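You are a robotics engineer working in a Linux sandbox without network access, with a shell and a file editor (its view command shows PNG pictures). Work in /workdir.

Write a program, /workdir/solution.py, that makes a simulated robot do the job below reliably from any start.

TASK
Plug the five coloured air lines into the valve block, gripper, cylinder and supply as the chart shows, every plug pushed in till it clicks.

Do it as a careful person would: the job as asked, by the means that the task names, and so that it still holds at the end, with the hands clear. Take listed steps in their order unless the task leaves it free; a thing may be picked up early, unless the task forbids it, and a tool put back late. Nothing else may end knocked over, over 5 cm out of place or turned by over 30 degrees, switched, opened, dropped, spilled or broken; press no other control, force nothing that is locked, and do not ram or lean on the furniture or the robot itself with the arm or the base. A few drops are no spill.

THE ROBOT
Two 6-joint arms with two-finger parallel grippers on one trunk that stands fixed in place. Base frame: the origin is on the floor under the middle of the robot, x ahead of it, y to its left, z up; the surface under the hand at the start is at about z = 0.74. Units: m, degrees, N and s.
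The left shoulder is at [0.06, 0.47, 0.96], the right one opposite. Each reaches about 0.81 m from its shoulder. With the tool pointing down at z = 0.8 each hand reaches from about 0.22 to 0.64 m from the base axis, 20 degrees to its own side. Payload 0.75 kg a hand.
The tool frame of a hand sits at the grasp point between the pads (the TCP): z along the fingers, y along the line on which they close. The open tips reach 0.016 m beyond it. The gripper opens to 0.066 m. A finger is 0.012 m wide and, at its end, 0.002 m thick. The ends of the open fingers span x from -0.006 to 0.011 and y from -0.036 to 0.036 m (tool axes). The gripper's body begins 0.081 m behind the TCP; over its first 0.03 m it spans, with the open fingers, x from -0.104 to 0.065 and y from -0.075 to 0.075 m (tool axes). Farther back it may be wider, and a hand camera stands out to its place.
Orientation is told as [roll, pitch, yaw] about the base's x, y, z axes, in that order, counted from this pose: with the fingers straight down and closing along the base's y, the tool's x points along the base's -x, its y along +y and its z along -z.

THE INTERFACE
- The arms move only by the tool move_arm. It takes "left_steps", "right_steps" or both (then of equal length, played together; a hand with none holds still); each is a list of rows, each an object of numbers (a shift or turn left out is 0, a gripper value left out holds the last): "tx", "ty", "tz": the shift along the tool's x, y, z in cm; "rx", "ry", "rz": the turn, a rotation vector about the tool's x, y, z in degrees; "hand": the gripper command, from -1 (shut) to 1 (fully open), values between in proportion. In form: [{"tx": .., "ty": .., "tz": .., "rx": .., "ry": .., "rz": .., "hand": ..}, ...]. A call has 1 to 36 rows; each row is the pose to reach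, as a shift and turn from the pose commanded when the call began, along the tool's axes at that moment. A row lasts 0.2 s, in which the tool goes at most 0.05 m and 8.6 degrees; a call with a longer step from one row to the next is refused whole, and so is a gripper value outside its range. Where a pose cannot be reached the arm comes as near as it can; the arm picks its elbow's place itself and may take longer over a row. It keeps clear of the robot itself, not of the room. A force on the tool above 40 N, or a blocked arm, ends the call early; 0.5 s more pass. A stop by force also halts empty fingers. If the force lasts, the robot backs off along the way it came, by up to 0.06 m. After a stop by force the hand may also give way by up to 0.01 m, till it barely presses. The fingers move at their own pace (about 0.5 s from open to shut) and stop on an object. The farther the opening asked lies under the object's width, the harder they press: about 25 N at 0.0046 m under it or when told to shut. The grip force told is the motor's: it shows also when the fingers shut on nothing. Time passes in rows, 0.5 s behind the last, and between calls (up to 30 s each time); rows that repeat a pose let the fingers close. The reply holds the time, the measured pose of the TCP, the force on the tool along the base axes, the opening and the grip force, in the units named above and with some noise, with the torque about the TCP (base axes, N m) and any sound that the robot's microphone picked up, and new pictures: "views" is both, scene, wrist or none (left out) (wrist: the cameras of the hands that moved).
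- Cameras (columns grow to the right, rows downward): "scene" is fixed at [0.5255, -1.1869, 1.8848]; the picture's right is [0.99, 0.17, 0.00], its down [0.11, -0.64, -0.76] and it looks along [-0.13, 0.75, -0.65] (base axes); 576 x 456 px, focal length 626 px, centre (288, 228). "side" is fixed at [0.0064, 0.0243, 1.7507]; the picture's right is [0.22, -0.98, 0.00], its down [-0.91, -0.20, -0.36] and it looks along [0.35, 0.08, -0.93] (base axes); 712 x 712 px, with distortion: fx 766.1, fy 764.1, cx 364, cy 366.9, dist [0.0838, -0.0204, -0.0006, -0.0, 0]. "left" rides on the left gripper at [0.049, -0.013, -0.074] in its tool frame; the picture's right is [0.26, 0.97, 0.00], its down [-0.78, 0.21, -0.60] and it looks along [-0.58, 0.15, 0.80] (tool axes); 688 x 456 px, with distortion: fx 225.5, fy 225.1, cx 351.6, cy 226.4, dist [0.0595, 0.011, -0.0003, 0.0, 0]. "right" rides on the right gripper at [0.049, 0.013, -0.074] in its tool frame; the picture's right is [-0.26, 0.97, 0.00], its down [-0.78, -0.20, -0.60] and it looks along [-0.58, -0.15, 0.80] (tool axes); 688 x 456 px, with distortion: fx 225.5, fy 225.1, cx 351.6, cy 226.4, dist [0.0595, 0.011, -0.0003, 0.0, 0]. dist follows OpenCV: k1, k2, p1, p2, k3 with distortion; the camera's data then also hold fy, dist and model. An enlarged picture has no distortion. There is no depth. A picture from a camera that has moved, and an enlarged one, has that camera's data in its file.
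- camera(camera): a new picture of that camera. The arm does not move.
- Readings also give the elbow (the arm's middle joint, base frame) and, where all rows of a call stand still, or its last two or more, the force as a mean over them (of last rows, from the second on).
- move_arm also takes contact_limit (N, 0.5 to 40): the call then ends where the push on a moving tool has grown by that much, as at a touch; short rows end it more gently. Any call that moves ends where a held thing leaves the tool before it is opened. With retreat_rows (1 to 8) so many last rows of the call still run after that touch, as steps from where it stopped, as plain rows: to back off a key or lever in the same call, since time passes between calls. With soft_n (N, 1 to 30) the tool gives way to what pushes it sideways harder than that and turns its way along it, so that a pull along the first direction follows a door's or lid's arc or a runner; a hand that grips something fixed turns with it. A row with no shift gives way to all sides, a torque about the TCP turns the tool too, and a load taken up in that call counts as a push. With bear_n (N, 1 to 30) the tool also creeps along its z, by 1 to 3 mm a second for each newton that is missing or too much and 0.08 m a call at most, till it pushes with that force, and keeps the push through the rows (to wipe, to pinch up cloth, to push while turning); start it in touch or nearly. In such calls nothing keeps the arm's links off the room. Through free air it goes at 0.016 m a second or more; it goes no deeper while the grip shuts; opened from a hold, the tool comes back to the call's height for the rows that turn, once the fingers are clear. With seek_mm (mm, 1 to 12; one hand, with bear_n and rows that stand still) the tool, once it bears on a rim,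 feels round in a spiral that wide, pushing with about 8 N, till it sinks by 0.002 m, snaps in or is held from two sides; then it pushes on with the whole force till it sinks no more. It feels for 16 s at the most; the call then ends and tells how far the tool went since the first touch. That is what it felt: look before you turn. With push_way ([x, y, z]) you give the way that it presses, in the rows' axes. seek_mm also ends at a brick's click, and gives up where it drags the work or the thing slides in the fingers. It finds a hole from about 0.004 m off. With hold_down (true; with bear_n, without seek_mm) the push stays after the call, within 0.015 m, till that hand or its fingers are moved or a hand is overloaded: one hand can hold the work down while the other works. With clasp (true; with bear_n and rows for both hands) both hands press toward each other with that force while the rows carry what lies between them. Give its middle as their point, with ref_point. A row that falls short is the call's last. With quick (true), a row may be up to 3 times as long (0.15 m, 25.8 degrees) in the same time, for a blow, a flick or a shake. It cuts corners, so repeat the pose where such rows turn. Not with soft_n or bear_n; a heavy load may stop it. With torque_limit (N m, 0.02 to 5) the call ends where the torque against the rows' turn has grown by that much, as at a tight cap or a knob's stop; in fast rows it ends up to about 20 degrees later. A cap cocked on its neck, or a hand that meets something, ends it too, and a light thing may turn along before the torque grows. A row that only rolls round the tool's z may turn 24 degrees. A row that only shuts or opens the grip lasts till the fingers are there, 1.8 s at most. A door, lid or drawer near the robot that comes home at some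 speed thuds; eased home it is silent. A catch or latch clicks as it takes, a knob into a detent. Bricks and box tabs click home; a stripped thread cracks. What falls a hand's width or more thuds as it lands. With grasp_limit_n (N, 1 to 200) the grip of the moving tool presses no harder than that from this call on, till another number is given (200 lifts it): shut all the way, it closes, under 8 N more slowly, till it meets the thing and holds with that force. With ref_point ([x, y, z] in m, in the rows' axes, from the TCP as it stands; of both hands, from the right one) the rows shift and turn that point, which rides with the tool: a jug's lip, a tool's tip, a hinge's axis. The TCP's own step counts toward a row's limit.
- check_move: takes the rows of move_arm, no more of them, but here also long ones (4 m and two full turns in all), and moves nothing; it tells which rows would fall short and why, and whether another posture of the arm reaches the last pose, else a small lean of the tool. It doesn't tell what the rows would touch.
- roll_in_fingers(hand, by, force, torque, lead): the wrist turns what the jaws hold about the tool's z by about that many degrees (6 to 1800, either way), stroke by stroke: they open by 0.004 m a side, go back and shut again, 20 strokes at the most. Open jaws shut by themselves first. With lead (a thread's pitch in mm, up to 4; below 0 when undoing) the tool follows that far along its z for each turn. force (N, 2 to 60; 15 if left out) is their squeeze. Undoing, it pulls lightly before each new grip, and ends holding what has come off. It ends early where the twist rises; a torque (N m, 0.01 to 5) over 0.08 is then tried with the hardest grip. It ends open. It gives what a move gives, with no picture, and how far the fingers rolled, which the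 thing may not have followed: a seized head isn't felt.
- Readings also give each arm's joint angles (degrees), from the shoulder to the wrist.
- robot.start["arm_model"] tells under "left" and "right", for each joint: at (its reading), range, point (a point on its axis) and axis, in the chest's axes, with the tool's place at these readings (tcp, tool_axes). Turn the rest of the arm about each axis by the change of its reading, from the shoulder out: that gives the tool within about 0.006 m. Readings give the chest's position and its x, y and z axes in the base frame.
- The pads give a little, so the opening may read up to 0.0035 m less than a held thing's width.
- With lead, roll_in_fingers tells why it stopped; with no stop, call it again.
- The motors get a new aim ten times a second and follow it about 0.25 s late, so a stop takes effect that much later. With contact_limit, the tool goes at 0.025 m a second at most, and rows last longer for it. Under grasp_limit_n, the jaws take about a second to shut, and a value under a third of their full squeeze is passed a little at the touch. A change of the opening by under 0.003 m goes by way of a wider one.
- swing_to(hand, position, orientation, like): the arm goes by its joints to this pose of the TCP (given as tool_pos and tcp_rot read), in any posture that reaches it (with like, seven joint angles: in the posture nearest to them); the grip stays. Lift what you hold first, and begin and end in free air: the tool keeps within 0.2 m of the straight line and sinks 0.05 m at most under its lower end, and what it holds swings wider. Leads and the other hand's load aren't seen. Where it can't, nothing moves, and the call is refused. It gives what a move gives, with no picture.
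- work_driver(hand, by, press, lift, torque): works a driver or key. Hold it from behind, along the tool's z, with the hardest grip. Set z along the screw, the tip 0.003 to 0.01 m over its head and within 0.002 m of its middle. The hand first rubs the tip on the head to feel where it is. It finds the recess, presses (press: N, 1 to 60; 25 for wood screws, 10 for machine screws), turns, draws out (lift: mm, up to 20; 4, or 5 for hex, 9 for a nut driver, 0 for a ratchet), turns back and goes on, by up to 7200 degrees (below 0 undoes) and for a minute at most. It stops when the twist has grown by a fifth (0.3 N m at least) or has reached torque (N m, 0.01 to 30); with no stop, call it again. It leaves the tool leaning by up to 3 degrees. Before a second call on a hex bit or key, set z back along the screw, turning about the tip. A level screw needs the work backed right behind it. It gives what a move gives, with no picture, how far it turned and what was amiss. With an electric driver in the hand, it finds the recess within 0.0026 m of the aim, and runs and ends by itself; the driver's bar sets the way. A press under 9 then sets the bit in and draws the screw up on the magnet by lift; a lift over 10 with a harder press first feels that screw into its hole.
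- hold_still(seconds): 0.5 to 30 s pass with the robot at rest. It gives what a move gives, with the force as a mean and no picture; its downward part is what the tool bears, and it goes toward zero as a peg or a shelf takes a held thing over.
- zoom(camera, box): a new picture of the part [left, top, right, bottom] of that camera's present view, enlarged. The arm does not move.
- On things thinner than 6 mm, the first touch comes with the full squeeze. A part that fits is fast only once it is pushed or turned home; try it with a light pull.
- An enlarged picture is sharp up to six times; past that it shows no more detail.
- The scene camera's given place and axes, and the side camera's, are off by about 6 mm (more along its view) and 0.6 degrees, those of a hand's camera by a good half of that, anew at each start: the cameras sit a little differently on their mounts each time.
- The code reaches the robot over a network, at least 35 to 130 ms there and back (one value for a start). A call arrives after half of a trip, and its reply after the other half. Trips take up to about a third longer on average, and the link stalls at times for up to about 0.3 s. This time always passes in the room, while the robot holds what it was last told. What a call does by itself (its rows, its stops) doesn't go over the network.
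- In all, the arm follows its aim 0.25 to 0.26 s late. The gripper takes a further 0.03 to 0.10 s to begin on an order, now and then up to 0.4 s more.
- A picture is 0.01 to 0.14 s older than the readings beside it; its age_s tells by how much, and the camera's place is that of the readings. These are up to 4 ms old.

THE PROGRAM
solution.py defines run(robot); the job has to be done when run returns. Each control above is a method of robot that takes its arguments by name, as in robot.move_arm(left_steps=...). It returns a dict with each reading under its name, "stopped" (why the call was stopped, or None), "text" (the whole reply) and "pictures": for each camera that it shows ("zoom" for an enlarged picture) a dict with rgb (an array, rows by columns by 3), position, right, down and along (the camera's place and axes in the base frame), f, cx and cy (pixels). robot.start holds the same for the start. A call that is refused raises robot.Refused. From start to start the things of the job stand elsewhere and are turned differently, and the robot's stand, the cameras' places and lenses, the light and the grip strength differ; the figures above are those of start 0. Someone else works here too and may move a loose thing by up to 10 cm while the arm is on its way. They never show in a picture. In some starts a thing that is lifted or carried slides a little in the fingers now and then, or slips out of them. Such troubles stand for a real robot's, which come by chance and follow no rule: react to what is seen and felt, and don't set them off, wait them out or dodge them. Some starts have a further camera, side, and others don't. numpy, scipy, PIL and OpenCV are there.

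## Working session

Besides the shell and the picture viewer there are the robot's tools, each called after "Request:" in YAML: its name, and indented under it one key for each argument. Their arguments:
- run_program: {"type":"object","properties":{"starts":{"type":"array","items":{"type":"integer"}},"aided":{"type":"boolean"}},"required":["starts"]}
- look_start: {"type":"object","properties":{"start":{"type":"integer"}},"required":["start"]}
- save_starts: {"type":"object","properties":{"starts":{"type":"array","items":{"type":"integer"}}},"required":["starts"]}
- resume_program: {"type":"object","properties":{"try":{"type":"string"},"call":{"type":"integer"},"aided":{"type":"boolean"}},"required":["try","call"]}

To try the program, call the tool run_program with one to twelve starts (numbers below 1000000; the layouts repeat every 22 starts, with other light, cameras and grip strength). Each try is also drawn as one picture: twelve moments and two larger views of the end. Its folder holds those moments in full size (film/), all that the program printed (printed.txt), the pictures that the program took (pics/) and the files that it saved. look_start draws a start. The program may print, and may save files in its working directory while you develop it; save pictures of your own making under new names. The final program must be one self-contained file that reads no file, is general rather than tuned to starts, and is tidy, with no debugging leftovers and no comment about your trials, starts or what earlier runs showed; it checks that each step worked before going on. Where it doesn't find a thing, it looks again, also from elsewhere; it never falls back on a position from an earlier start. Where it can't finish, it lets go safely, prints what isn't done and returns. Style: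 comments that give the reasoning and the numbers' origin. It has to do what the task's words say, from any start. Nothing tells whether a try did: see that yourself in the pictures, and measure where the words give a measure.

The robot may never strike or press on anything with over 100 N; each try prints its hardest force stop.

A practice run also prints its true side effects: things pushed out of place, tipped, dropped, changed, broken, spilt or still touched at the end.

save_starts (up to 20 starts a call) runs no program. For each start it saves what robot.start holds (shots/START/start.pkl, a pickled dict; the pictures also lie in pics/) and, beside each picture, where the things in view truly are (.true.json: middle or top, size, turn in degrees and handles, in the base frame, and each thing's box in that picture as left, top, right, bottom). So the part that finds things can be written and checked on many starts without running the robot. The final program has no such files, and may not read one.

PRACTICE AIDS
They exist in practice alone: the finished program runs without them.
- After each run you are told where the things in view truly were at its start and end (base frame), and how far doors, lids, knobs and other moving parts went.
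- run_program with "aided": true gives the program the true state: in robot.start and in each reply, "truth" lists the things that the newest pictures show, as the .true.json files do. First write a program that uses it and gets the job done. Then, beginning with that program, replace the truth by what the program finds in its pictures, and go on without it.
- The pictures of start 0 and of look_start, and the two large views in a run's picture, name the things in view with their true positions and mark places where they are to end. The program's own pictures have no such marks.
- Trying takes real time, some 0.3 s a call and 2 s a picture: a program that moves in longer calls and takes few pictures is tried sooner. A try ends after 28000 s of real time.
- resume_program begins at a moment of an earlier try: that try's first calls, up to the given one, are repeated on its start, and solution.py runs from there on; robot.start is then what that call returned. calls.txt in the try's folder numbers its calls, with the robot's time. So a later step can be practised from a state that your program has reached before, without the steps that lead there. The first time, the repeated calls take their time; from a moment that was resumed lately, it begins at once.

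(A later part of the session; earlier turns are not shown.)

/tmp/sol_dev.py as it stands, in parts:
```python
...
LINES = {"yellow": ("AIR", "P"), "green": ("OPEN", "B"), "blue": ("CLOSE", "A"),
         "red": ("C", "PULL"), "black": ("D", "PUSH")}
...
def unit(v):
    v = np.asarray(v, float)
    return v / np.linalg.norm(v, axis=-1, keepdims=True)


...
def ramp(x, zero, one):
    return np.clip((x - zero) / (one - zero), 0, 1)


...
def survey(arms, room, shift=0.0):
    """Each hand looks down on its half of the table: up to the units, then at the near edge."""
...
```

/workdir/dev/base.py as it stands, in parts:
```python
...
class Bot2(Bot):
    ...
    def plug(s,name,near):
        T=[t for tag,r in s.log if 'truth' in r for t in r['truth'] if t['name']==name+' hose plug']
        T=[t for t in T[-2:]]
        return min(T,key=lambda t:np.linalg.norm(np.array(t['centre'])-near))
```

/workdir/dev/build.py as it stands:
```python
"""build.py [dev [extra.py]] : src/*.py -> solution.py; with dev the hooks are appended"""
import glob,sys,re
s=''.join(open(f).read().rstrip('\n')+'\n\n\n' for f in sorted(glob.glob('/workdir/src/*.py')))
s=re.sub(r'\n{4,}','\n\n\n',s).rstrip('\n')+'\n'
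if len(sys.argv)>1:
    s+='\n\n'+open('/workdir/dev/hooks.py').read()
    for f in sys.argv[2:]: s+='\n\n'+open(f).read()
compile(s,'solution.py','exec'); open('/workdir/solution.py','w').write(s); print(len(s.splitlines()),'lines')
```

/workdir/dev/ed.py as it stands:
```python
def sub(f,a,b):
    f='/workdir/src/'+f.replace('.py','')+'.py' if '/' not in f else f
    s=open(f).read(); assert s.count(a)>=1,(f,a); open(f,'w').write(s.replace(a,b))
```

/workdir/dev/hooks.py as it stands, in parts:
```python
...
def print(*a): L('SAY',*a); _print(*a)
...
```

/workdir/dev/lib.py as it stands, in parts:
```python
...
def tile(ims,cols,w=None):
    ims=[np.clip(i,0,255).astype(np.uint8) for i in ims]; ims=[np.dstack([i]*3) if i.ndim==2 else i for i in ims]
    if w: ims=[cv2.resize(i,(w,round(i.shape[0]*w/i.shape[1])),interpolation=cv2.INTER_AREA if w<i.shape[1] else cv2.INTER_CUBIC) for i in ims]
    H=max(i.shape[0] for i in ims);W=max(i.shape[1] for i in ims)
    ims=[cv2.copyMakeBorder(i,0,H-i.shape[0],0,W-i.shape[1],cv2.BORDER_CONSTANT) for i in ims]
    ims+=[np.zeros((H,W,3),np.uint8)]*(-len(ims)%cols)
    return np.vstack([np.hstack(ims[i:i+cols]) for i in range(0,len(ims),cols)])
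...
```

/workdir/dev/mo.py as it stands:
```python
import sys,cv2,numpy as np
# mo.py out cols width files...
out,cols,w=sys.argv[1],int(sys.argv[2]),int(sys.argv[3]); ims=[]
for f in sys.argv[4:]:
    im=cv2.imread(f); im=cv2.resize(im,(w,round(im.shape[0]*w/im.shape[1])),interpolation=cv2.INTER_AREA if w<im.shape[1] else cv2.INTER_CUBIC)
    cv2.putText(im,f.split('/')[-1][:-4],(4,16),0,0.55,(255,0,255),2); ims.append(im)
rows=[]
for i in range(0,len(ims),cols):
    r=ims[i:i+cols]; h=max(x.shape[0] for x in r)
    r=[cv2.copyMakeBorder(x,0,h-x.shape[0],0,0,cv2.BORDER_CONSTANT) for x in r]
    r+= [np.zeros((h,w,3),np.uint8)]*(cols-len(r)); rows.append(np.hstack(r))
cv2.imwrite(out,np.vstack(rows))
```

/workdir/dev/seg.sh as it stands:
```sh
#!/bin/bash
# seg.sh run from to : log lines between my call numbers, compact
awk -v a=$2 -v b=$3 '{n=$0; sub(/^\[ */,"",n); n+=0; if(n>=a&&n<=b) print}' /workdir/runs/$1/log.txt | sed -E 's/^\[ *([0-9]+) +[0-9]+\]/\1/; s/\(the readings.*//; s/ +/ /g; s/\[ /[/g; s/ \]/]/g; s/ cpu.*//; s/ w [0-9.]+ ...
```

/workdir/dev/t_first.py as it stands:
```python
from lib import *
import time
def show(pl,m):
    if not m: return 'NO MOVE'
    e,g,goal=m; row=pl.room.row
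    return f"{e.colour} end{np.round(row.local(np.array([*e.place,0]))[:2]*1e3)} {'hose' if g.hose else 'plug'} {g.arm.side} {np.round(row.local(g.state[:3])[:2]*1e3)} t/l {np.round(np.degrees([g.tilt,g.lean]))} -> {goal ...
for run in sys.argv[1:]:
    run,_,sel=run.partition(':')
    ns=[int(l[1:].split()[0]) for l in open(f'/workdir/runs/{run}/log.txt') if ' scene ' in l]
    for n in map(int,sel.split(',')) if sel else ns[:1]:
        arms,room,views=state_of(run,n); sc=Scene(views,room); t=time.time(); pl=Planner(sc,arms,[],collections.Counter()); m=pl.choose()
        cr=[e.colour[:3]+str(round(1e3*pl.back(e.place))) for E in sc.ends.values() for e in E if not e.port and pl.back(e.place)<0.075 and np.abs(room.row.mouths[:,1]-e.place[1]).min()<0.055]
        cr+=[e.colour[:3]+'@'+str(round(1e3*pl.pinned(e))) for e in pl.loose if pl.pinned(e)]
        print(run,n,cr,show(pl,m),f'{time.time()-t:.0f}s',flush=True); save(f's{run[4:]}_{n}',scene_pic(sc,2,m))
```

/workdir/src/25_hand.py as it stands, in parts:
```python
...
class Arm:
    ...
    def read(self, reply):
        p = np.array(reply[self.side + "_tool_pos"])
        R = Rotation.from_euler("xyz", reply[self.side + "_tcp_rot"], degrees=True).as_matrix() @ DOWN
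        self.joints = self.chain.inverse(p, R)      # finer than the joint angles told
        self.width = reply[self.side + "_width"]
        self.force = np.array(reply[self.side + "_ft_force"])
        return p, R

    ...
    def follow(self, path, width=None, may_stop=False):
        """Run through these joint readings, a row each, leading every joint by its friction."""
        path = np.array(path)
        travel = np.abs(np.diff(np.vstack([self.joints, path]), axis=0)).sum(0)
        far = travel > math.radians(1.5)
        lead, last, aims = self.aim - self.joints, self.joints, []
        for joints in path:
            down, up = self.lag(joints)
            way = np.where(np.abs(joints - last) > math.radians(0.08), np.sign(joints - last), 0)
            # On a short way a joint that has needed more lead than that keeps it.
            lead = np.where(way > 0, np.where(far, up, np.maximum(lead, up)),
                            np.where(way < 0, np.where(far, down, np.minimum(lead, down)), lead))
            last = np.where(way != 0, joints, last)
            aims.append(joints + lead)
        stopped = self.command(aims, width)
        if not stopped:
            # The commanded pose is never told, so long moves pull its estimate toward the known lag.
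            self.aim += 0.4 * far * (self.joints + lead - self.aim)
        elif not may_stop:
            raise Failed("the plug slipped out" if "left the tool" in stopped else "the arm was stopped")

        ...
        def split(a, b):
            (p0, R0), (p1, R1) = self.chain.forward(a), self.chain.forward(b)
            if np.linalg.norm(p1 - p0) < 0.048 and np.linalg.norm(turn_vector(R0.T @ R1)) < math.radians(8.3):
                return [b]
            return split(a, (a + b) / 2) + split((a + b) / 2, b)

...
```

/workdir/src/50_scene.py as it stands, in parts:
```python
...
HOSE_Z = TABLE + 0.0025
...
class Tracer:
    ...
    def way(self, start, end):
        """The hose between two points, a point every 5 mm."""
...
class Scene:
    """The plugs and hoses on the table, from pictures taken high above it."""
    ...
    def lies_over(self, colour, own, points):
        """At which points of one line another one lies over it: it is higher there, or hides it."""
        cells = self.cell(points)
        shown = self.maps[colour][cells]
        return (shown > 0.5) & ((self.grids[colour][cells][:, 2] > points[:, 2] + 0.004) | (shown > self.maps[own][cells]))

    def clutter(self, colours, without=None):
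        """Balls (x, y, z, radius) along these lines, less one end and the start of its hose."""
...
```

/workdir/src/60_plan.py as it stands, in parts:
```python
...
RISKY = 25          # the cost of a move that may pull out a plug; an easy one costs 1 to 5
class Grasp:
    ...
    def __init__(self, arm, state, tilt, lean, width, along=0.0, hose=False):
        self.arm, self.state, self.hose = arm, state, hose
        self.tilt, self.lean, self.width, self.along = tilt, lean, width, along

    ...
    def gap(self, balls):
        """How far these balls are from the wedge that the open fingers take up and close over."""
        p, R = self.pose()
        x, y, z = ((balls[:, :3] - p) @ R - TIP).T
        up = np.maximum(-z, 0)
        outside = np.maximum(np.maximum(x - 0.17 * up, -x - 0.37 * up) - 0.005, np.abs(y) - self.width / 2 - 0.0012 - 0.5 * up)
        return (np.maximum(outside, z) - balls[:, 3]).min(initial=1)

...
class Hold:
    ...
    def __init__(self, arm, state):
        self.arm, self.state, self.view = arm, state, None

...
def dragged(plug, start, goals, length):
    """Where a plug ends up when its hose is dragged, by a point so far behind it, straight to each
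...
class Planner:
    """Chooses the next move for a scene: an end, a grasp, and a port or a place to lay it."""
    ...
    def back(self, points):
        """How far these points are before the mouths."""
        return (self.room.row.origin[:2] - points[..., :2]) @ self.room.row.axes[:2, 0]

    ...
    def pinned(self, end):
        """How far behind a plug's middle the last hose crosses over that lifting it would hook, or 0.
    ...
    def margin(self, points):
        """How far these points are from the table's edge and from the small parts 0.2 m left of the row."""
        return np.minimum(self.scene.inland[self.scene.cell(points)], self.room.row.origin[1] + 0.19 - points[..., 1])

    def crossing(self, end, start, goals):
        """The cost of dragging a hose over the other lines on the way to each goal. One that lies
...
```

View /workdir/v/a.png

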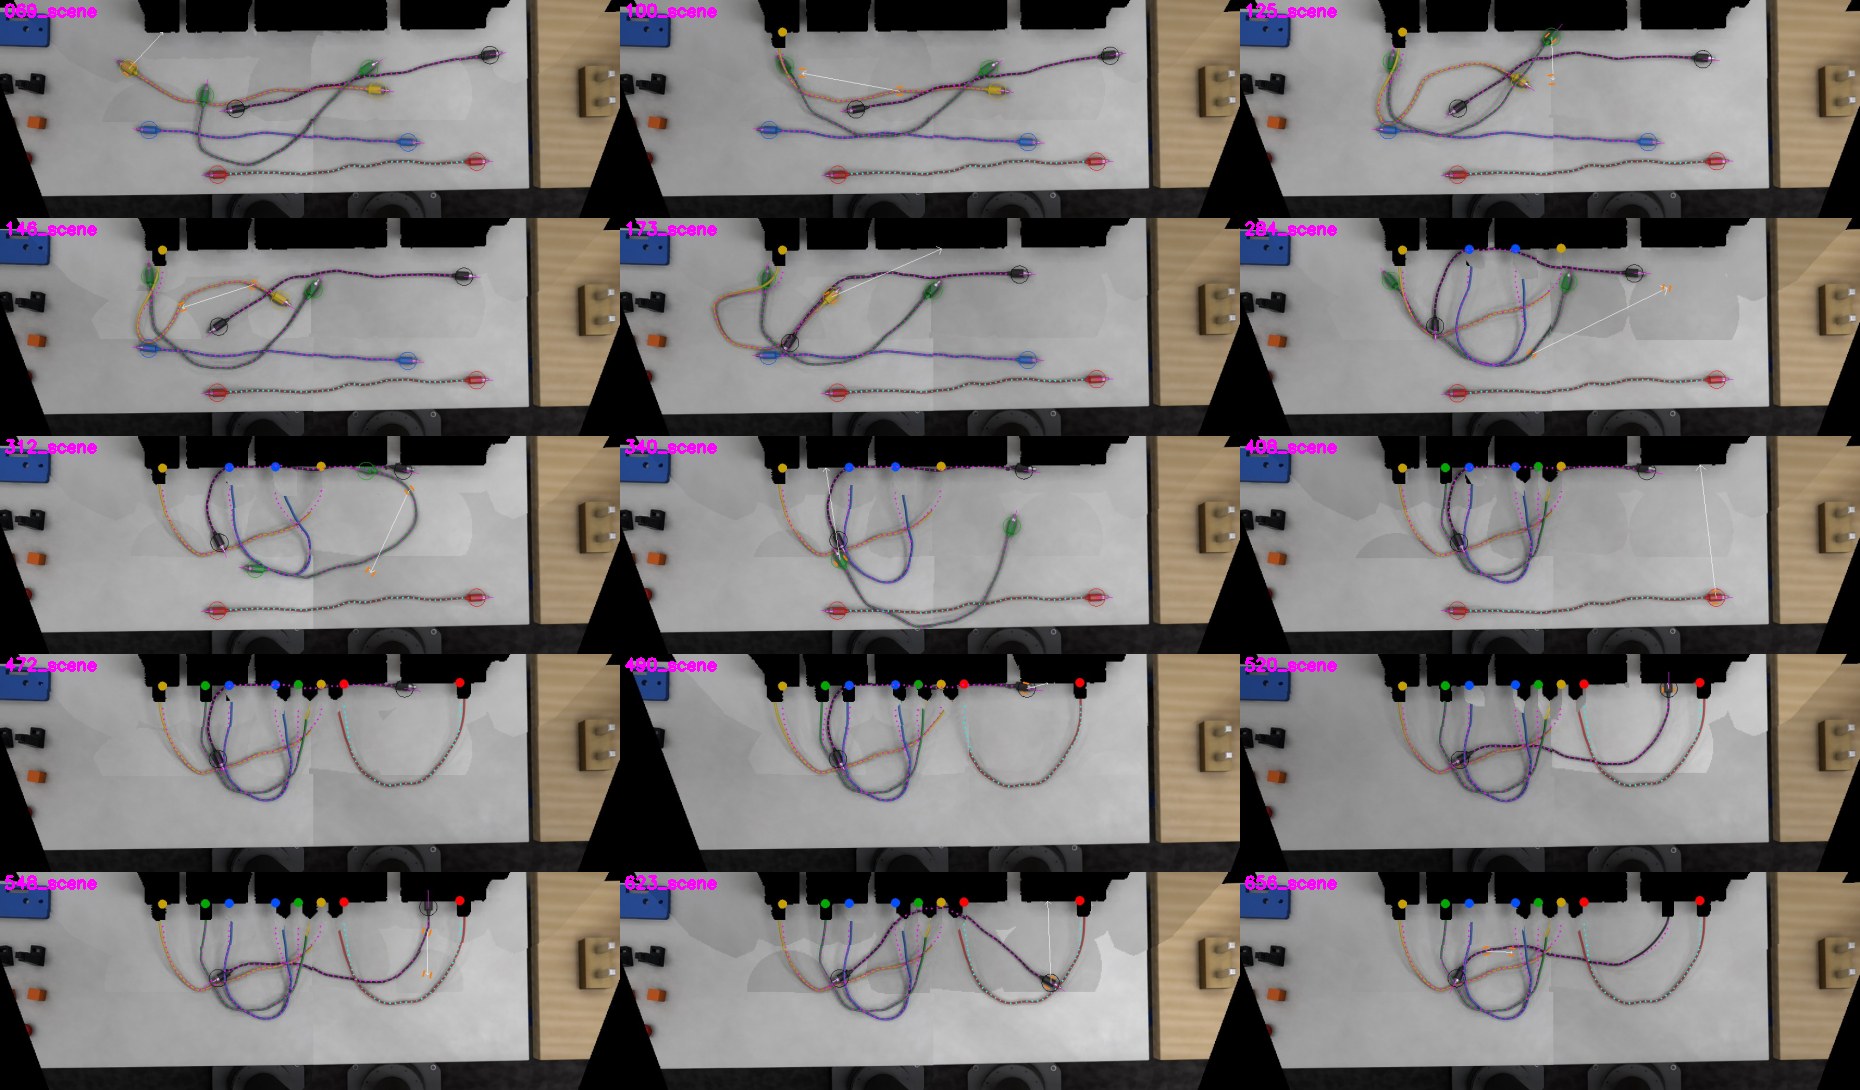

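View /workdir/v/b.png

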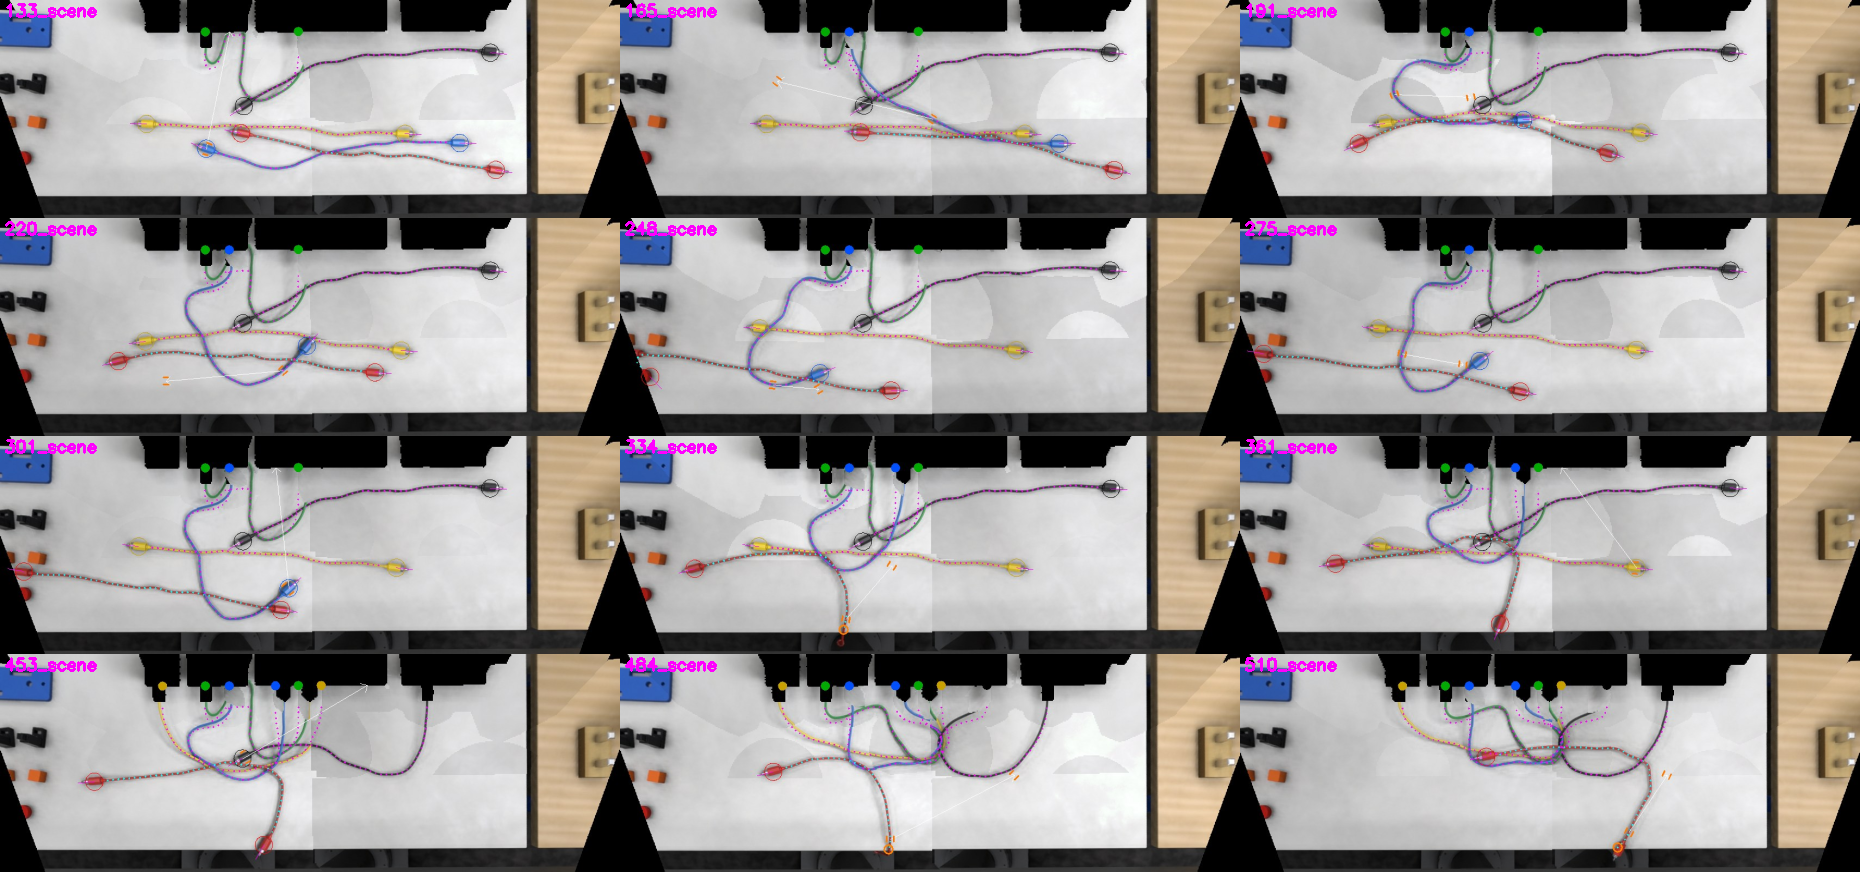

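```bash
cd /workdir/dev; cat t_hooks.py
```

```text
from lib import *
import re
def covers(sc,end):
    out=[]
    for c,E in sc.ends.items():
        if E and c!=end.colour:
            B=sc.clutter([c]); line=np.vstack([end.hose]) if end.state is None else np.vstack([end.state[:3]+np.outer(np.arange(0.016,-0.022,-0.005),plug_axes(end.state)[:,0]),end.hose])
            d,j=cKDTree(E[0].hose[:,:2]).query(line[:,:2]); lab,n=ndimage.label(d<0.005)
            for i in range(1,n+1):
                ks=np.flatnonzero(lab==i); k=ks[d[ks].argmin()]; pts=line[ks]; cell=sc.cell(pts[np.argsort(d[ks])[:2]])
                own,oth=sc.maps[end.colour][cell].mean(),sc.maps[c][cell].mean(); z=E[0].hose[j[k],2]-line[k,2]
                out.append((k-(0 if end.state is None else 3),c,sum(bool(e.port) for e in E),own,oth,z,line[k]))
    return sorted(out,key=lambda o:o[0])
for run in sys.argv[1:]:
    log=open(f'/workdir/runs/{run}/log.txt').read().splitlines(); num=lambda l:int(l[1:].split()[0])
    mv=[l for l in log if ' MOVE ' in l]; res=[]
    for i,l in enumerate(mv[:13]):
        m=re.search(r'MOVE (\w+) plug \w+ \[\s*(\S+)\s+(\S+)\s*\].*-> ([A-Z]+)',l)
        if not m: continue
        n=num(l); nn=num(mv[i+1]) if i+1<len(mv) else 1e9
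        bad=[x.split('] ')[1][:22] for x in log if x.startswith('[') and n<num(x)<=nn and ('pop' in x or 'STOP' in x or 'SAY Try' in x)]
        arms,room,views=state_of(run,n); sc=Scene(views,room); p=room.row.world(np.array([float(m[2]),float(m[3]),0])/1e3)[:2]
        if not sc.ends[m[1]]: continue
        end=min(sc.ends[m[1]],key=lambda e:np.linalg.norm(e.place-p)); X=[room.row.mouth(q)[:2]-[0.04,0] for q in LINES[m[1]]]; goal=room.row.mouth(m[4])[:2]-[0.06,0]
        s=''
        for k,c,seated,own,oth,z,pt in covers(sc,end):
            if z>0.004 or z>-0.004 and oth>own:
                fold=(goal-pt[:2])@(end.place+0.03*plug_axes(end.state)[:2,0]-pt[:2])<0
                d=(sum(np.linalg.norm(pt[:2]-x) for x in X)-0.36)/2
                if fold or k<12: s+=f" {c[:3]}{seated}@{5*k}{'f' if fold else ''}/d{1e3*d:.0f}"
        if s or bad: res.append(f'{n} {m[1][:3]}>{m[4]}:{s} {bad or ""}')
    print(run[4:],' | '.join(res),flush=True)
```

```bash
cd /workdir; dev/seg.sh 029_start56 490 512 | cut -c1-150 | grep -v settle; echo; dev/seg.sh 029_start56 173 186 | cut -c1-150| grep -v settle; echo; dev/seg.sh 029_start62 253 290 | cut -c1-150| grep -v settle; echo; dev/seg.sh 029_start55 480 497 | cut -c1-150; dev/seg.sh 027_start35 440 452 | cut -c1-150; cd dev; python3 mo.py ../v/a.png 4 460 ../runs/029_start56/dbg/{49[3-9],50[0-9]}_h*.jpg ../runs/029_start56/dbg/17[4-9]_h*.jpg  ../runs/029_start62/dbg/2[67][0-9]_h*.jpg
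```

```text
490 scene [483, 485, 488, 490] yel:SS425 gre:SS430 blu:SS430 red:SS425 bla:LL440
490 MOVE black plug right [-9.7 -448.8] -99 t/l [12. 28.] w/a [22. -3.] -> PUSH
491 grip 24.00 -> 23.50 tip z 334.69 F [-4.8 -3.6 -2.5]
493 hover like 0.93 share 0.76 moved [-1.1 4.6 0.1] [4.9 0.3 -0.3] vs truth [-0.3 2.5 0.1]
496 grip 0.00 -> 13.50 tip z 7.54 F [9.1 9.2 5.2]
498 hold share 0.65 [1.7 0. -15.2] [-0.1 12.4 22.4] vs truth [-1. 1.9 0.3]
501 hold share 0.58 [1.9 0.1 -15.6] [-0.1 13. 22.3] vs truth [0.9 -0.4 1.3]
501 port PUSH fit 0.96 [0. -1. 0.]
502 push from [-3.4 -0.1 0.5] [-0.2 -0. -0.]
503 at [1.5 0.3 0.4] F [-13.8 -10. 2.4]
504 STOP stopped in row 1 (right hand): the held thing left the tool; the commanded pose is now the measured one
504 at [13.5 -7.6 1.6] F [0.4 -0.8 -0.6]
505 STOP stopped in row 1 (right hand): the held thing left the tool; the commanded pose is now the measured one
505 at [12.3 -8.2 1.3] F [-0.6 -0.2 0.8]
505 pushed False
508 SAY Trying again, as the black plug does not show in the fingers as it should.
510 grip 20.00 -> 20.00 tip z 42.46 F [2.8 2.8 -0.5]

173 scene [166, 168, 171, 173] yel:SL430 gre:LL435 blu:LL435 red:LL435 bla:LL435
173 MOVE yellow plug left [-85.8 -89.3] -47 t/l [20. 20.] w/a [22. -3.] -> P
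175 grip 24.00 -> 24.40 tip z 293.15 F [4.9 -1.2 2.2]
177 hover like 0.95 share 0.91 moved [-0.8 -2.5 0.1] [0.9 -0.1 -0.1] vs truth [-4.3 1.1 0.1]
180 grip 0.00 -> 11.50 tip z 11.98 F [-4.1 3.3 11.]
182 SAY Trying again, as the yellow plug does not show in the fingers as it should.
184 grip 20.00 -> 19.90 tip z 64.40 F [-0.7 -0.5 -0.9]

253 scene [246, 248, 251, 253] yel:SS430 gre:SS435 blu:SL430 red:LL430 bla:LL435
253 MOVE blue plug left [-265.1 -481.1] -103 t/l [36. 10.] w/a [22. -3.] -> A
255 grip 24.00 -> 23.90 tip z 294.25 F [6.1 -0.9 3.8]
257 hover like 0.98 share 0.66 moved [-0.1 -8.6 -0.9] [1.3 0.3 -0.1] vs truth [1.9 -3.4 -0.9]
264 grip 0.00 -> 13.10 tip z 8.76 F [5.3 -11.2 0.]
266 hold share 0.48 [-1. 0. -18.9] [0. 35.2 0.] vs truth [-1.2 -2.4 -0.1]
274 grip 22.00 -> 21.80 tip z 7.61 F [-8.2 8.9 5.3]
274 SAY Trying again, as the blue plug does not show in the fingers as it should.
284 scene [277, 279, 282, 284] yel:SS430 gre:SS435 blu:SL430 red:LL435 bla:LL440
284 MOVE blue plug left [-164.4 -389.5] -62 t/l [28. 0.] w/a [22. -3.] -> A
286 grip 24.00 -> 24.10 tip z 293.59 F [2. -0.6 1.]
288 hover like 0.96 share 0.90 moved [2.2 -2.8 0.2] [0.2 -1. -0.7] vs truth [1.6 5.5 0.2]

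480 seat OPEN share 0.89 port 0.94 (np.float64(0.7), [-0.0, -0.0, -2.0], [0.0, -0.3, 0.0]) truth x 539.00
482 seat CLOSE share 0.89 port 0.96 (np.float64(0.7), [-1.0, -0.0, -2.0], [0.0, -0.0, 0.0]) truth x 538.00
484 seat A share 0.91 port 0.95 (np.float64(1.7), [0.0, -0.0, -1.0], [-0.3, 0.5, 0.0]) truth x 538.00
485 settle [0.8 -0.8 0.2] F [-8.2 7.6 3.7]
487 settle [1.7 0.6 -0.2] F [-13.5 10.4 1.8]
488 grip 0.00 -> 12.90 tip z 34.49 F [-12.1 10.1 2.6]
491 STOP stopped in row 1 (left hand): the force on the tool passed its limit at 40 N 
493 grip 24.00 -> 23.80 tip z 34.31 F [-4. 3.9 -1.3]
496 seat A share 0.89 port 0.95 (np.float64(0.7), [0.0, -0.0, -1.0], [-0.3, 0.5, 0.0]) truth x 539.00
440 seat B share 0.89 port 0.92 (np.float64(1.6), [1.0, -0.0, -0.0], [0.0, 1.5, 0.0]) truth x 539.00
442 settle [0.9 -1.9 0.3] F [-4.3 4.7 3.2]
443 settle [0.3 -1. -0.7] F [-12. 14. 4.]
444 grip 0.00 -> 13.20 tip z 33.70 F [-10.5 10.3 6.]
447 STOP stopped in row 1 (left hand): the force on the tool passed its limit at 40 N 
449 grip 24.00 -> 23.80 tip z 33.89 F [2.4 -2.9 -1.5]
452 seat B share 0.90 port 0.92 (np.float64(1.7), [1.0, -0.0, 1.0], [-1.7, 1.1, 0.0]) truth x 539.00
```

View /workdir/v/a.png

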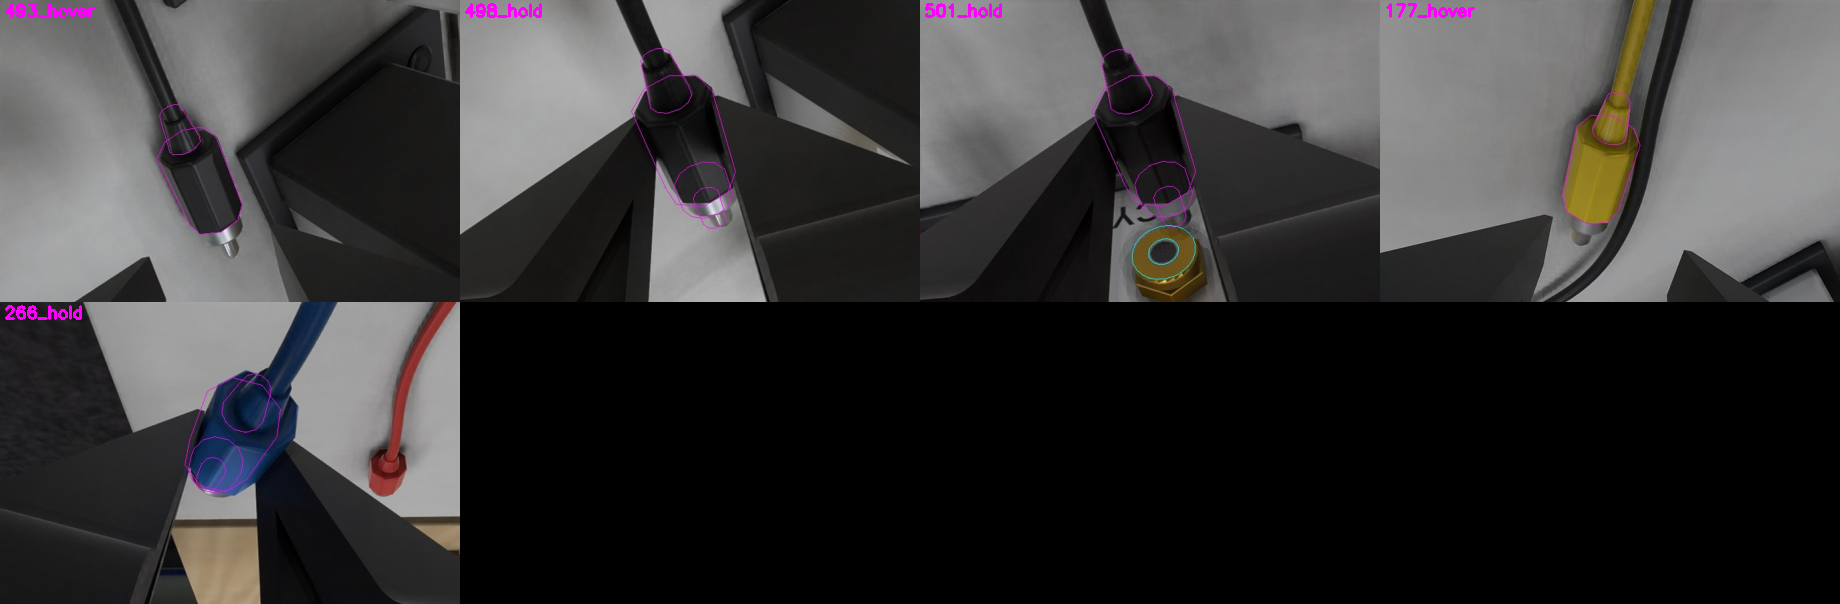

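```bash
cd /workdir/dev; python3 - <<'E'
from ed import sub
sub('60_plan','''    """Where a plug ends up when its hose is dragged, by a point so far behind it, straight to each
    goal. Drawn, it trails. Pushed, the hose bows by 20 mm and then shoves it like a rod."""
    plugs, shortest = np.tile(plug, (len(goals), 1)), np.linalg.norm(plug - start) - 0.02
    for t in np.linspace(0, 1, 30):
        hands = start + t * (goals - start)
        plugs = hands + unit(plugs - hands) * np.linalg.norm(plugs - hands, axis=1, keepdims=True).clip(shortest, length)
    return plugs
''','''    """The tracks of a plug whose hose is dragged, by a point so far behind it, straight to each
    goal. Drawn, it trails. Pushed, the hose bows by 20 mm and then shoves it like a rod."""
    tracks, shortest = [np.tile(plug, (len(goals), 1))], np.linalg.norm(plug - start) - 0.02
    for hands in np.linspace(start, goals, 30)[1:]:
        leash = tracks[-1] - hands
        tracks.append(hands + unit(leash) * np.linalg.norm(leash, axis=1, keepdims=True).clip(shortest, length))
    return np.array(tracks)
''')
sub('60_plan','''    def __init__(self, scene, arms, failures, moves):
        self.scene, self.room, self.arms = scene, scene.room, arms
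''','''    def __init__(self, scene, arms, failures, moves, nudge):
        self.scene, self.room, self.arms = scene, scene.room, arms
        self.nudge = nudge                             # how far the fingers may push other hoses aside
''')
sub('60_plan','''                    gap = grasp.gap(clutter)
                    if gap > -0.001 and''','''                    gap = grasp.gap(clutter) + self.nudge
                    if gap > -0.001 and''')
sub('60_plan','''            gap = grasp.gap(clutter)
            if gap > 0.001 and''','''            gap = grasp.gap(clutter) + self.nudge
            if gap > 0.001 and''')
sub('60_plan','''if way and not self.pinned(end) else''','''if way and not self.pinned(end, LINES) else''')
sub('60_plan','''(self.pinned(end) if other is end else''','''(self.pinned(end, self.fast) if other is end else''')
sub('60_plan','''        self.port_costs = {}
''','''        self.fast = [colour for colour, ports in LINES.items() if self.room.seated.issuperset(ports)]
        self.port_costs = {}
''')
sub('60_plan','''    def pinned(self, end):
        """How far behind a plug's middle the last hose crosses over that lifting it would hook, or 0.
        Within 50 mm it would ride up on the fingers; a loop far from both ports would be drawn taut."""''','''    def pinned(self, end, colours):
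        """How far behind a plug's middle the last of these lines lies over it that must not be hooked, or 0.
        Within 60 mm it would ride up on the fingers; a loop far from both ports would be drawn taut."""''')
sub('60_plan','''((behind < 0.06) | far & bool(self.room.seated.intersection(ports)))
                  for colour, ports in LINES.items() if colour != end.colour]
        return behind[np.any(hooked, 0)].max(initial=0)''','''((behind < 0.06) | far & (colour in self.fast))
                  for colour in colours if colour != end.colour]
        return max((behind[where].max(initial=0) for where in hooked), default=0)''')
sub('60_plan','''self.scene.clutter(LINES, end), self.pinned(end)
''','''self.scene.clutter(LINES, end), self.pinned(end, self.fast)
''')
sub('60_plan','''        # A pinned plug is drawn out backward from under the other hose. Failing that, it may as well go to its port.
''','''        # From under a finished loop a plug is drawn out backward; a loose line would just ride along.
''')
sub('60_plan','''    def crossing(self, end, start, goals):
        """The cost of dragging a hose over the other lines on the way to each goal. One that lies
        over it is swept along, and a raised one catches on the fingers: if that is held fast by
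        its ports, a plug gives way."""
        ways, costs = start + np.linspace(0.05, 1, 30)[:, None, None] * (goals - start), 0
        for colour, ends in self.scene.ends.items():
            if ends and colour != end.colour:
                balls = self.scene.clutter([colour])
                apart, nearest = cKDTree(balls[:, :2]).query(ways)
                fast = all(other.port for other in ends) | (balls[nearest, 2] > HOSE_Z + 0.008)
                cost = 4 if self.scene.lies_over(colour, end.colour, end.hose).any() else 2
                costs += ((apart < 0.008) * np.where(fast, RISKY, cost)).max(0)
        return costs
''','''    def upset(self, end, hands, plugs):
        """The cost of what a drag does to the other lines, for these tracks of the hand and the plug.
        A loose line rides along on the hose or is ploughed up by the plug. If the hand crosses
        one that is raised or held fast, it may hook that and pull a plug out."""
        costs = 0
        for colour, ends in self.scene.ends.items():
            if ends and colour != end.colour:
                balls = self.scene.clutter([colour])
                (apart, nearest), (plug_apart, _) = map(cKDTree(balls[:, :2]).query, (hands[2:], plugs[8:]))
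                over, fast = self.scene.lies_over(colour, end.colour, end.hose).any(), colour in self.fast
                costs += ((apart < 0.008) * np.where(fast | (balls[nearest, 2] > HOSE_Z + 0.008), RISKY, 5 if over else 1)).max(0)
                if not fast:
                    costs += 3 * (plug_apart < 0.008).any(0) + 20 * over * np.linalg.norm(hands[-1] - hands[0], axis=1)
        return costs
''')
sub('60_plan','''            plugs = dragged(middle, start, goals, length)
''','''            tracks, pinned = dragged(middle, start, goals, length), self.pinned(end, self.fast)
            plugs = tracks[-1]
''')
sub('60_plan','''            costs = np.abs(turns) + self.crossing(end, start, goals)
            if self.pinned(end):
                costs += 100 * np.maximum(self.pinned(end) + 0.04 - np.linalg.norm(plugs - middle, axis=1), 0)
            if not end.other.port:
                far = dragged(end.other.place, start, goals, tether + 0.048)
                costs += 12 * np.linalg.norm(far - end.other.place, axis=1)
                costs += 100 * ramp(self.margin(far) - min(self.margin(end.other.place), 0.045), 0, -0.03)
''','''            costs = np.abs(turns) + self.upset(end, np.linspace(start, goals, 30), tracks)
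            if pinned:
                costs += 100 * np.maximum(pinned + 0.04 - np.linalg.norm(plugs - middle, axis=1), 0)
            if not end.other.port:    # which must not be shoved off the table or up to the units
                before, after = end.other.place, dragged(end.other.place, start, goals, tether + 0.048)[-1]
                costs += 12 * np.linalg.norm(after - before, axis=1)
                costs += 100 * ramp(self.margin(after) - min(self.margin(before), 0.045), 0, -0.03)
                costs += 15 * ramp(self.back(after) - min(self.back(before), 0.06), 0, -0.04)
''')
sub('60_plan','''5 * ramp(back, 0.09, 0.025) +''','''5 * ramp(back, 0.09, 0.025) ** 2 +''')
sub('70_work','''for force in (12, 20, 26):''','''for force in (12, 18, 22):''')
sub('80_run','''            # Where the pictures leave nothing to do, look again from a little to each side.
            scene = Scene(survey(arms, room, (0, 0.07, -0.07)[blanks]), room)''','''            # Where the pictures leave nothing to do, look again from a little to each side, and dare more.
            scene = Scene(survey(arms, room, (0, 0.07, -0.07, 0.03)[blanks]), room)''')
sub('80_run','''Planner(scene, arms, failures, moves)''','''Planner(scene, arms, failures, moves, 0.003 * blanks)''')
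sub('80_run','''if blanks == 3:''','''if blanks == 4:''')
E
sed -i 's/collections.Counter()); m=pl.choose()/collections.Counter(),float(os.environ.get("NUDGE",0))); m=pl.choose()/; s/pl.pinned(e)/pl.pinned(e,LINES)/g' t_first.py
python3 t_first.py 029_start56:44,69,100,284,472,481 029_start51:165,191 027_start37:44,292 027_start40:76 029_start57:398;  NUDGE=0.003 python3 t_first.py 029_start56:472,481
```

```text
029_start56 472 ['bla9'] black end[-135. -100.] plug left [-135. -100.] t/l [36.  0.] -> D 1s
029_start56 481 ['bla2'] black end[-131. -100.] plug left [-131. -100.] t/l [36.  0.] -> D 0sTraceback (most recent call last):
  File "/workdir/dev/t_first.py", line 11, in <module>
    arms,room,views=state_of(run,n); sc=Scene(views,room); t=time.time(); pl=Planner(sc,arms,[],collections.Counter(),float(os.environ.get("NUDGE",0))); m=pl.choose()
                                                                                                                                                           ~~~~~~~~~^^
  File "/workdir/src/60_plan.py", line 112, in choose
    move = self.first_shift(end for end in self.loose if end.overhangs or self.cramped(end) and not self.direct(end, NOTHING))
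  File "/workdir/src/60_plan.py", line 141, in first_shift
    shift = self.moves[end.colour] < patience and self.shift(end, limit)
                                                  ~~~~~~~~~~^^^^^^^^^^^^
  File "/workdir/src/60_plan.py", line 259, in shift
    goal = cost < limit and self.goal_for(end, grasp, length, limit - cost)
                            ~~~~~~~~~~~~~^^^^^^^^^^^^^^^^^^^^^^^^^^^^^^^^^^
  File "/workdir/src/60_plan.py", line 297, in goal_for
    costs = np.abs(turns) + self.upset(end, np.linspace(start, goals, 30), tracks)
                            ~~~~~~~~~~^^^^^^^^^^^^^^^^^^^^^^^^^^^^^^^^^^^^^^^^^^^^
  File "/workdir/src/60_plan.py", line 280, in upset
    costs += 3 * (plug_apart < 0.008).any(0) + 20 * over * np.linalg.norm(hands[-1] - hands[0], axis=1)
numpy._core._exceptions._UFuncOutputCastingError: Cannot cast ufunc 'add' output from dtype('float64') to dtype('int64') with casting rule 'same_kind'
```

```bash
cd /workdir/dev; python3 - <<'E'
from ed import sub
sub('60_plan','''        costs = 0
        for colour, ends in self.scene.ends.items():''','''        costs = np.zeros(hands.shape[1])
        for colour, ends in self.scene.ends.items():''')
E
python3 t_first.py 029_start56:44,69,100,284,472 029_start51:165,191 027_start37:44,292 027_start40:76 029_start57:398 027_start39 027_start35; python3 mo.py ../v/a.png 3 620 ../v/sstart56_{44,100,284}.png ../v/sstart51_{165,191}.png ../v/sstart37_{44,292}.png ../v/sstart40_76.png ../v/sstart57_398.png ../v/sstart39_44.png ../v/sstart35_44.png
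```

```text
029_start56 44 ['gre9', 'gre26', 'gre@25'] green end[ -9. -69.] hose left [ -22. -156.] t/l [  5. -22.] -> [ -90. -170.] 2s
029_start56 69 ['gre71'] yellow end[-66.  63.] plug left [-66.  63.] t/l [20.  0.] -> AIR 2s
029_start56 100 ['gre73', 'gre62', 'gre@23', 'yel@59'] yellow end[-112. -394.] plug left [-112. -394.] t/l [28. 10.] -> P 1s
029_start56 284 ['gre62', 'gre56', 'bla48', 'gre@51'] green end[-56.  22.] hose left [-203. -224.] t/l [5. 0.] -> [-210. -320.] 2s
029_start56 472 ['bla9'] NO MOVE 1s
029_start51 165 ['bla@31', 'blu@59'] blue end[-207. -508.] plug right [-207. -508.] t/l [20.  0.] -> A 1s
029_start51 191 ['blu@49'] blue end[-162. -221.] plug left [-162. -221.] t/l [36.  0.] -> A 1s
027_start37 44 ['yel4', 'gre36', 'gre5'] yellow end[  -4. -411.] hose left [ -53. -288.] t/l [ 5. 12.] -> [-180. -260.] 1s
027_start37 292 ['bla@59', 'bla@15', 'gre@59', 'yel@17', 'gre@119'] yellow end[-151. -353.] hose left [-122. -191.] t/l [5. 0.] -> [ -75. -155.] 1s
027_start40 76 ['yel57', 'gre10', 'bla41', 'bla@59', 'gre@41'] red end[-257. -181.] plug right [-257. -181.] t/l [28.  0.] -> C 2s
029_start57 398 [] black end[-169. -120.] plug left [-169. -120.] t/l [ 20. -10.] -> [-225. -260.] 1s
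027_start39 44 ['gre2', 'blu62', 'bla36', 'bla63'] green end[-2. 45.] hose left [-14. -42.] t/l [  5. -22.] -> [-75. -50.] 1s
027_start35 44 ['yel54', 'yel10', 'gre61', 'bla10'] black end[ -10. -566.] hose right [ -15. -506.] t/l [ 5. 22.] -> [-150. -530.] 1s
```

View /workdir/v/a.png

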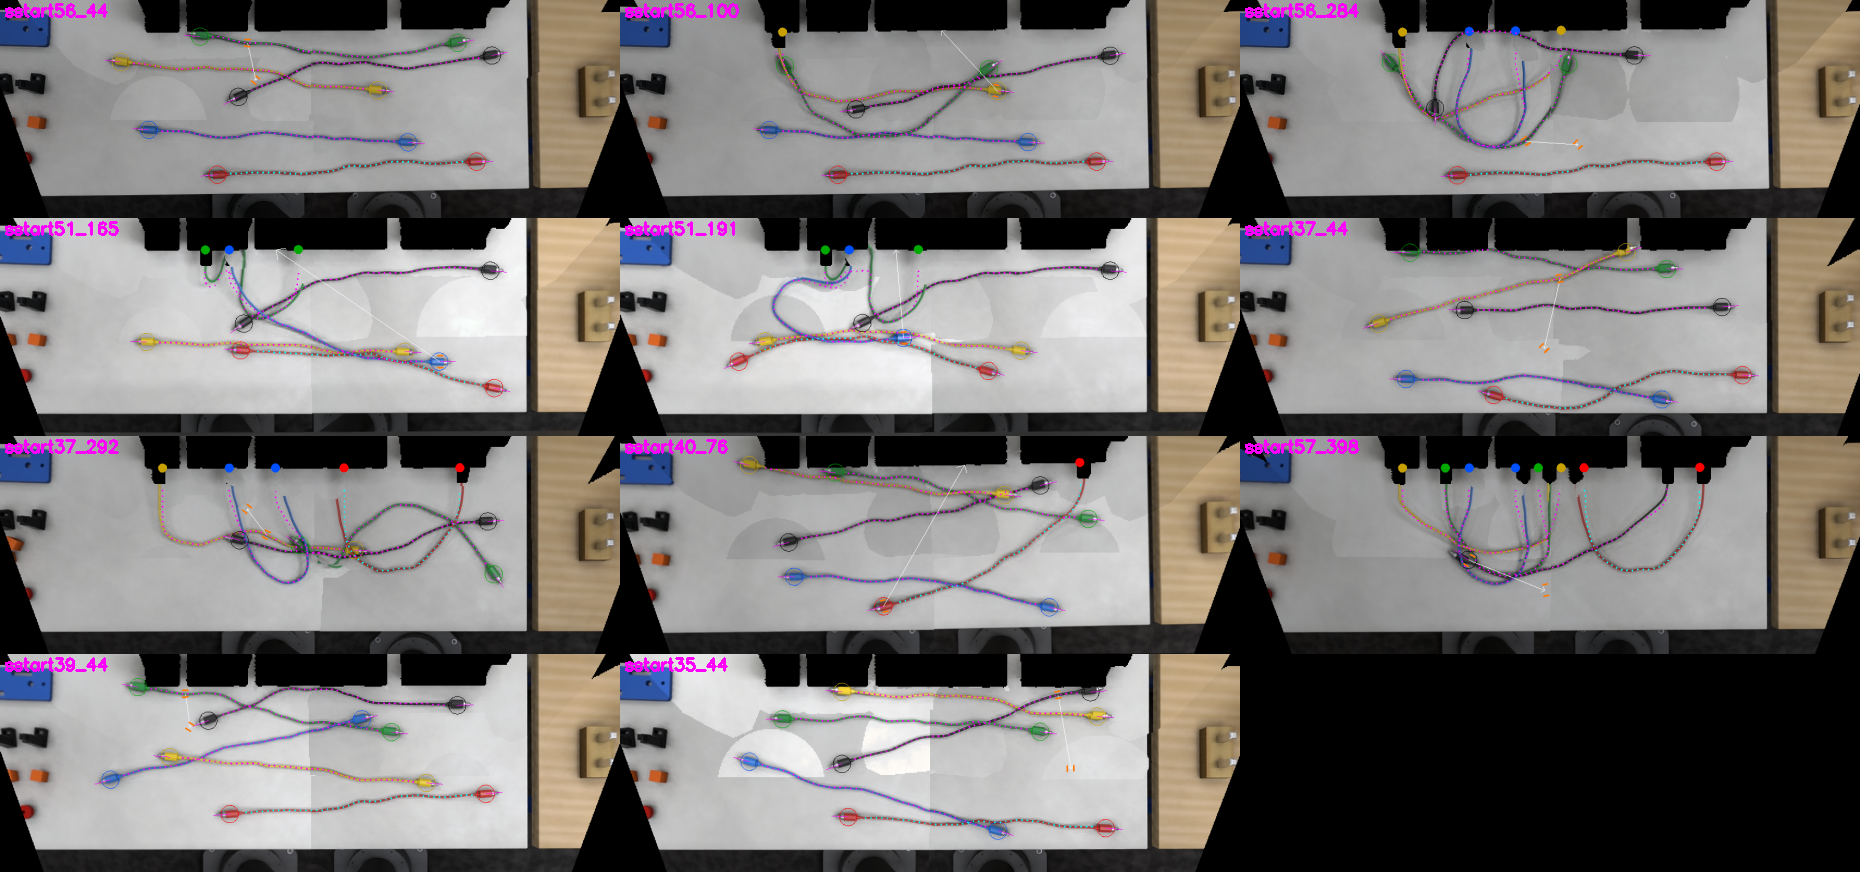

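```bash
cd /workdir; mkdir -p bak/009; cp src/*.py bak/009/; python3 dev/build.py dev
cat > dev/brief.sh <<'E'
#!/bin/bash
# brief.sh NNN : one line a try
for d in /workdir/runs/$1_start*; do python3 - $d <<'P'
import sys,re
L=open(sys.argv[1]+'/log.txt').read().splitlines(); o=[]
for l in L:
    n=l[1:].split()[0] if l.startswith('[') else ''
    m=re.search(r'MOVE (\w+) (\w+) .*-> (\S+)',l)
    if m: o.append(m[3] if m[3][0]!='[' else f"{n}:{m[1][:3]}{'H' if m[2]=='hose' else 'P'}")
    elif 'NO MOVE' in l: o.append(n+':NOMOVE')
    elif 'heard' in l and 'snap' not in l: o.append(f"<{n} {l.split('heard ')[1]}>")
    elif 'pushed False' in l: o.append('miss')
    elif 'STOP' in l: o.append(f"<{n} {'slip' if 'left the' in l else 'block' if 'blocked' in l else 'force'}>")
    elif 'SAY' in l and 'All ten' not in l and 'slipped' not in l and 'was stopped' not in l: o.append(f"<{n} {re.sub('Trying again, as the |the |plug ','',l.split('SAY ')[1])[:28]}>")
    elif 'CRASH' in l: o.append('CRASH')
print(sys.argv[1].split('start')[1],' '.join(o))
P
done
E
chmod +x dev/brief.sh
```

```text
1757 lines
```

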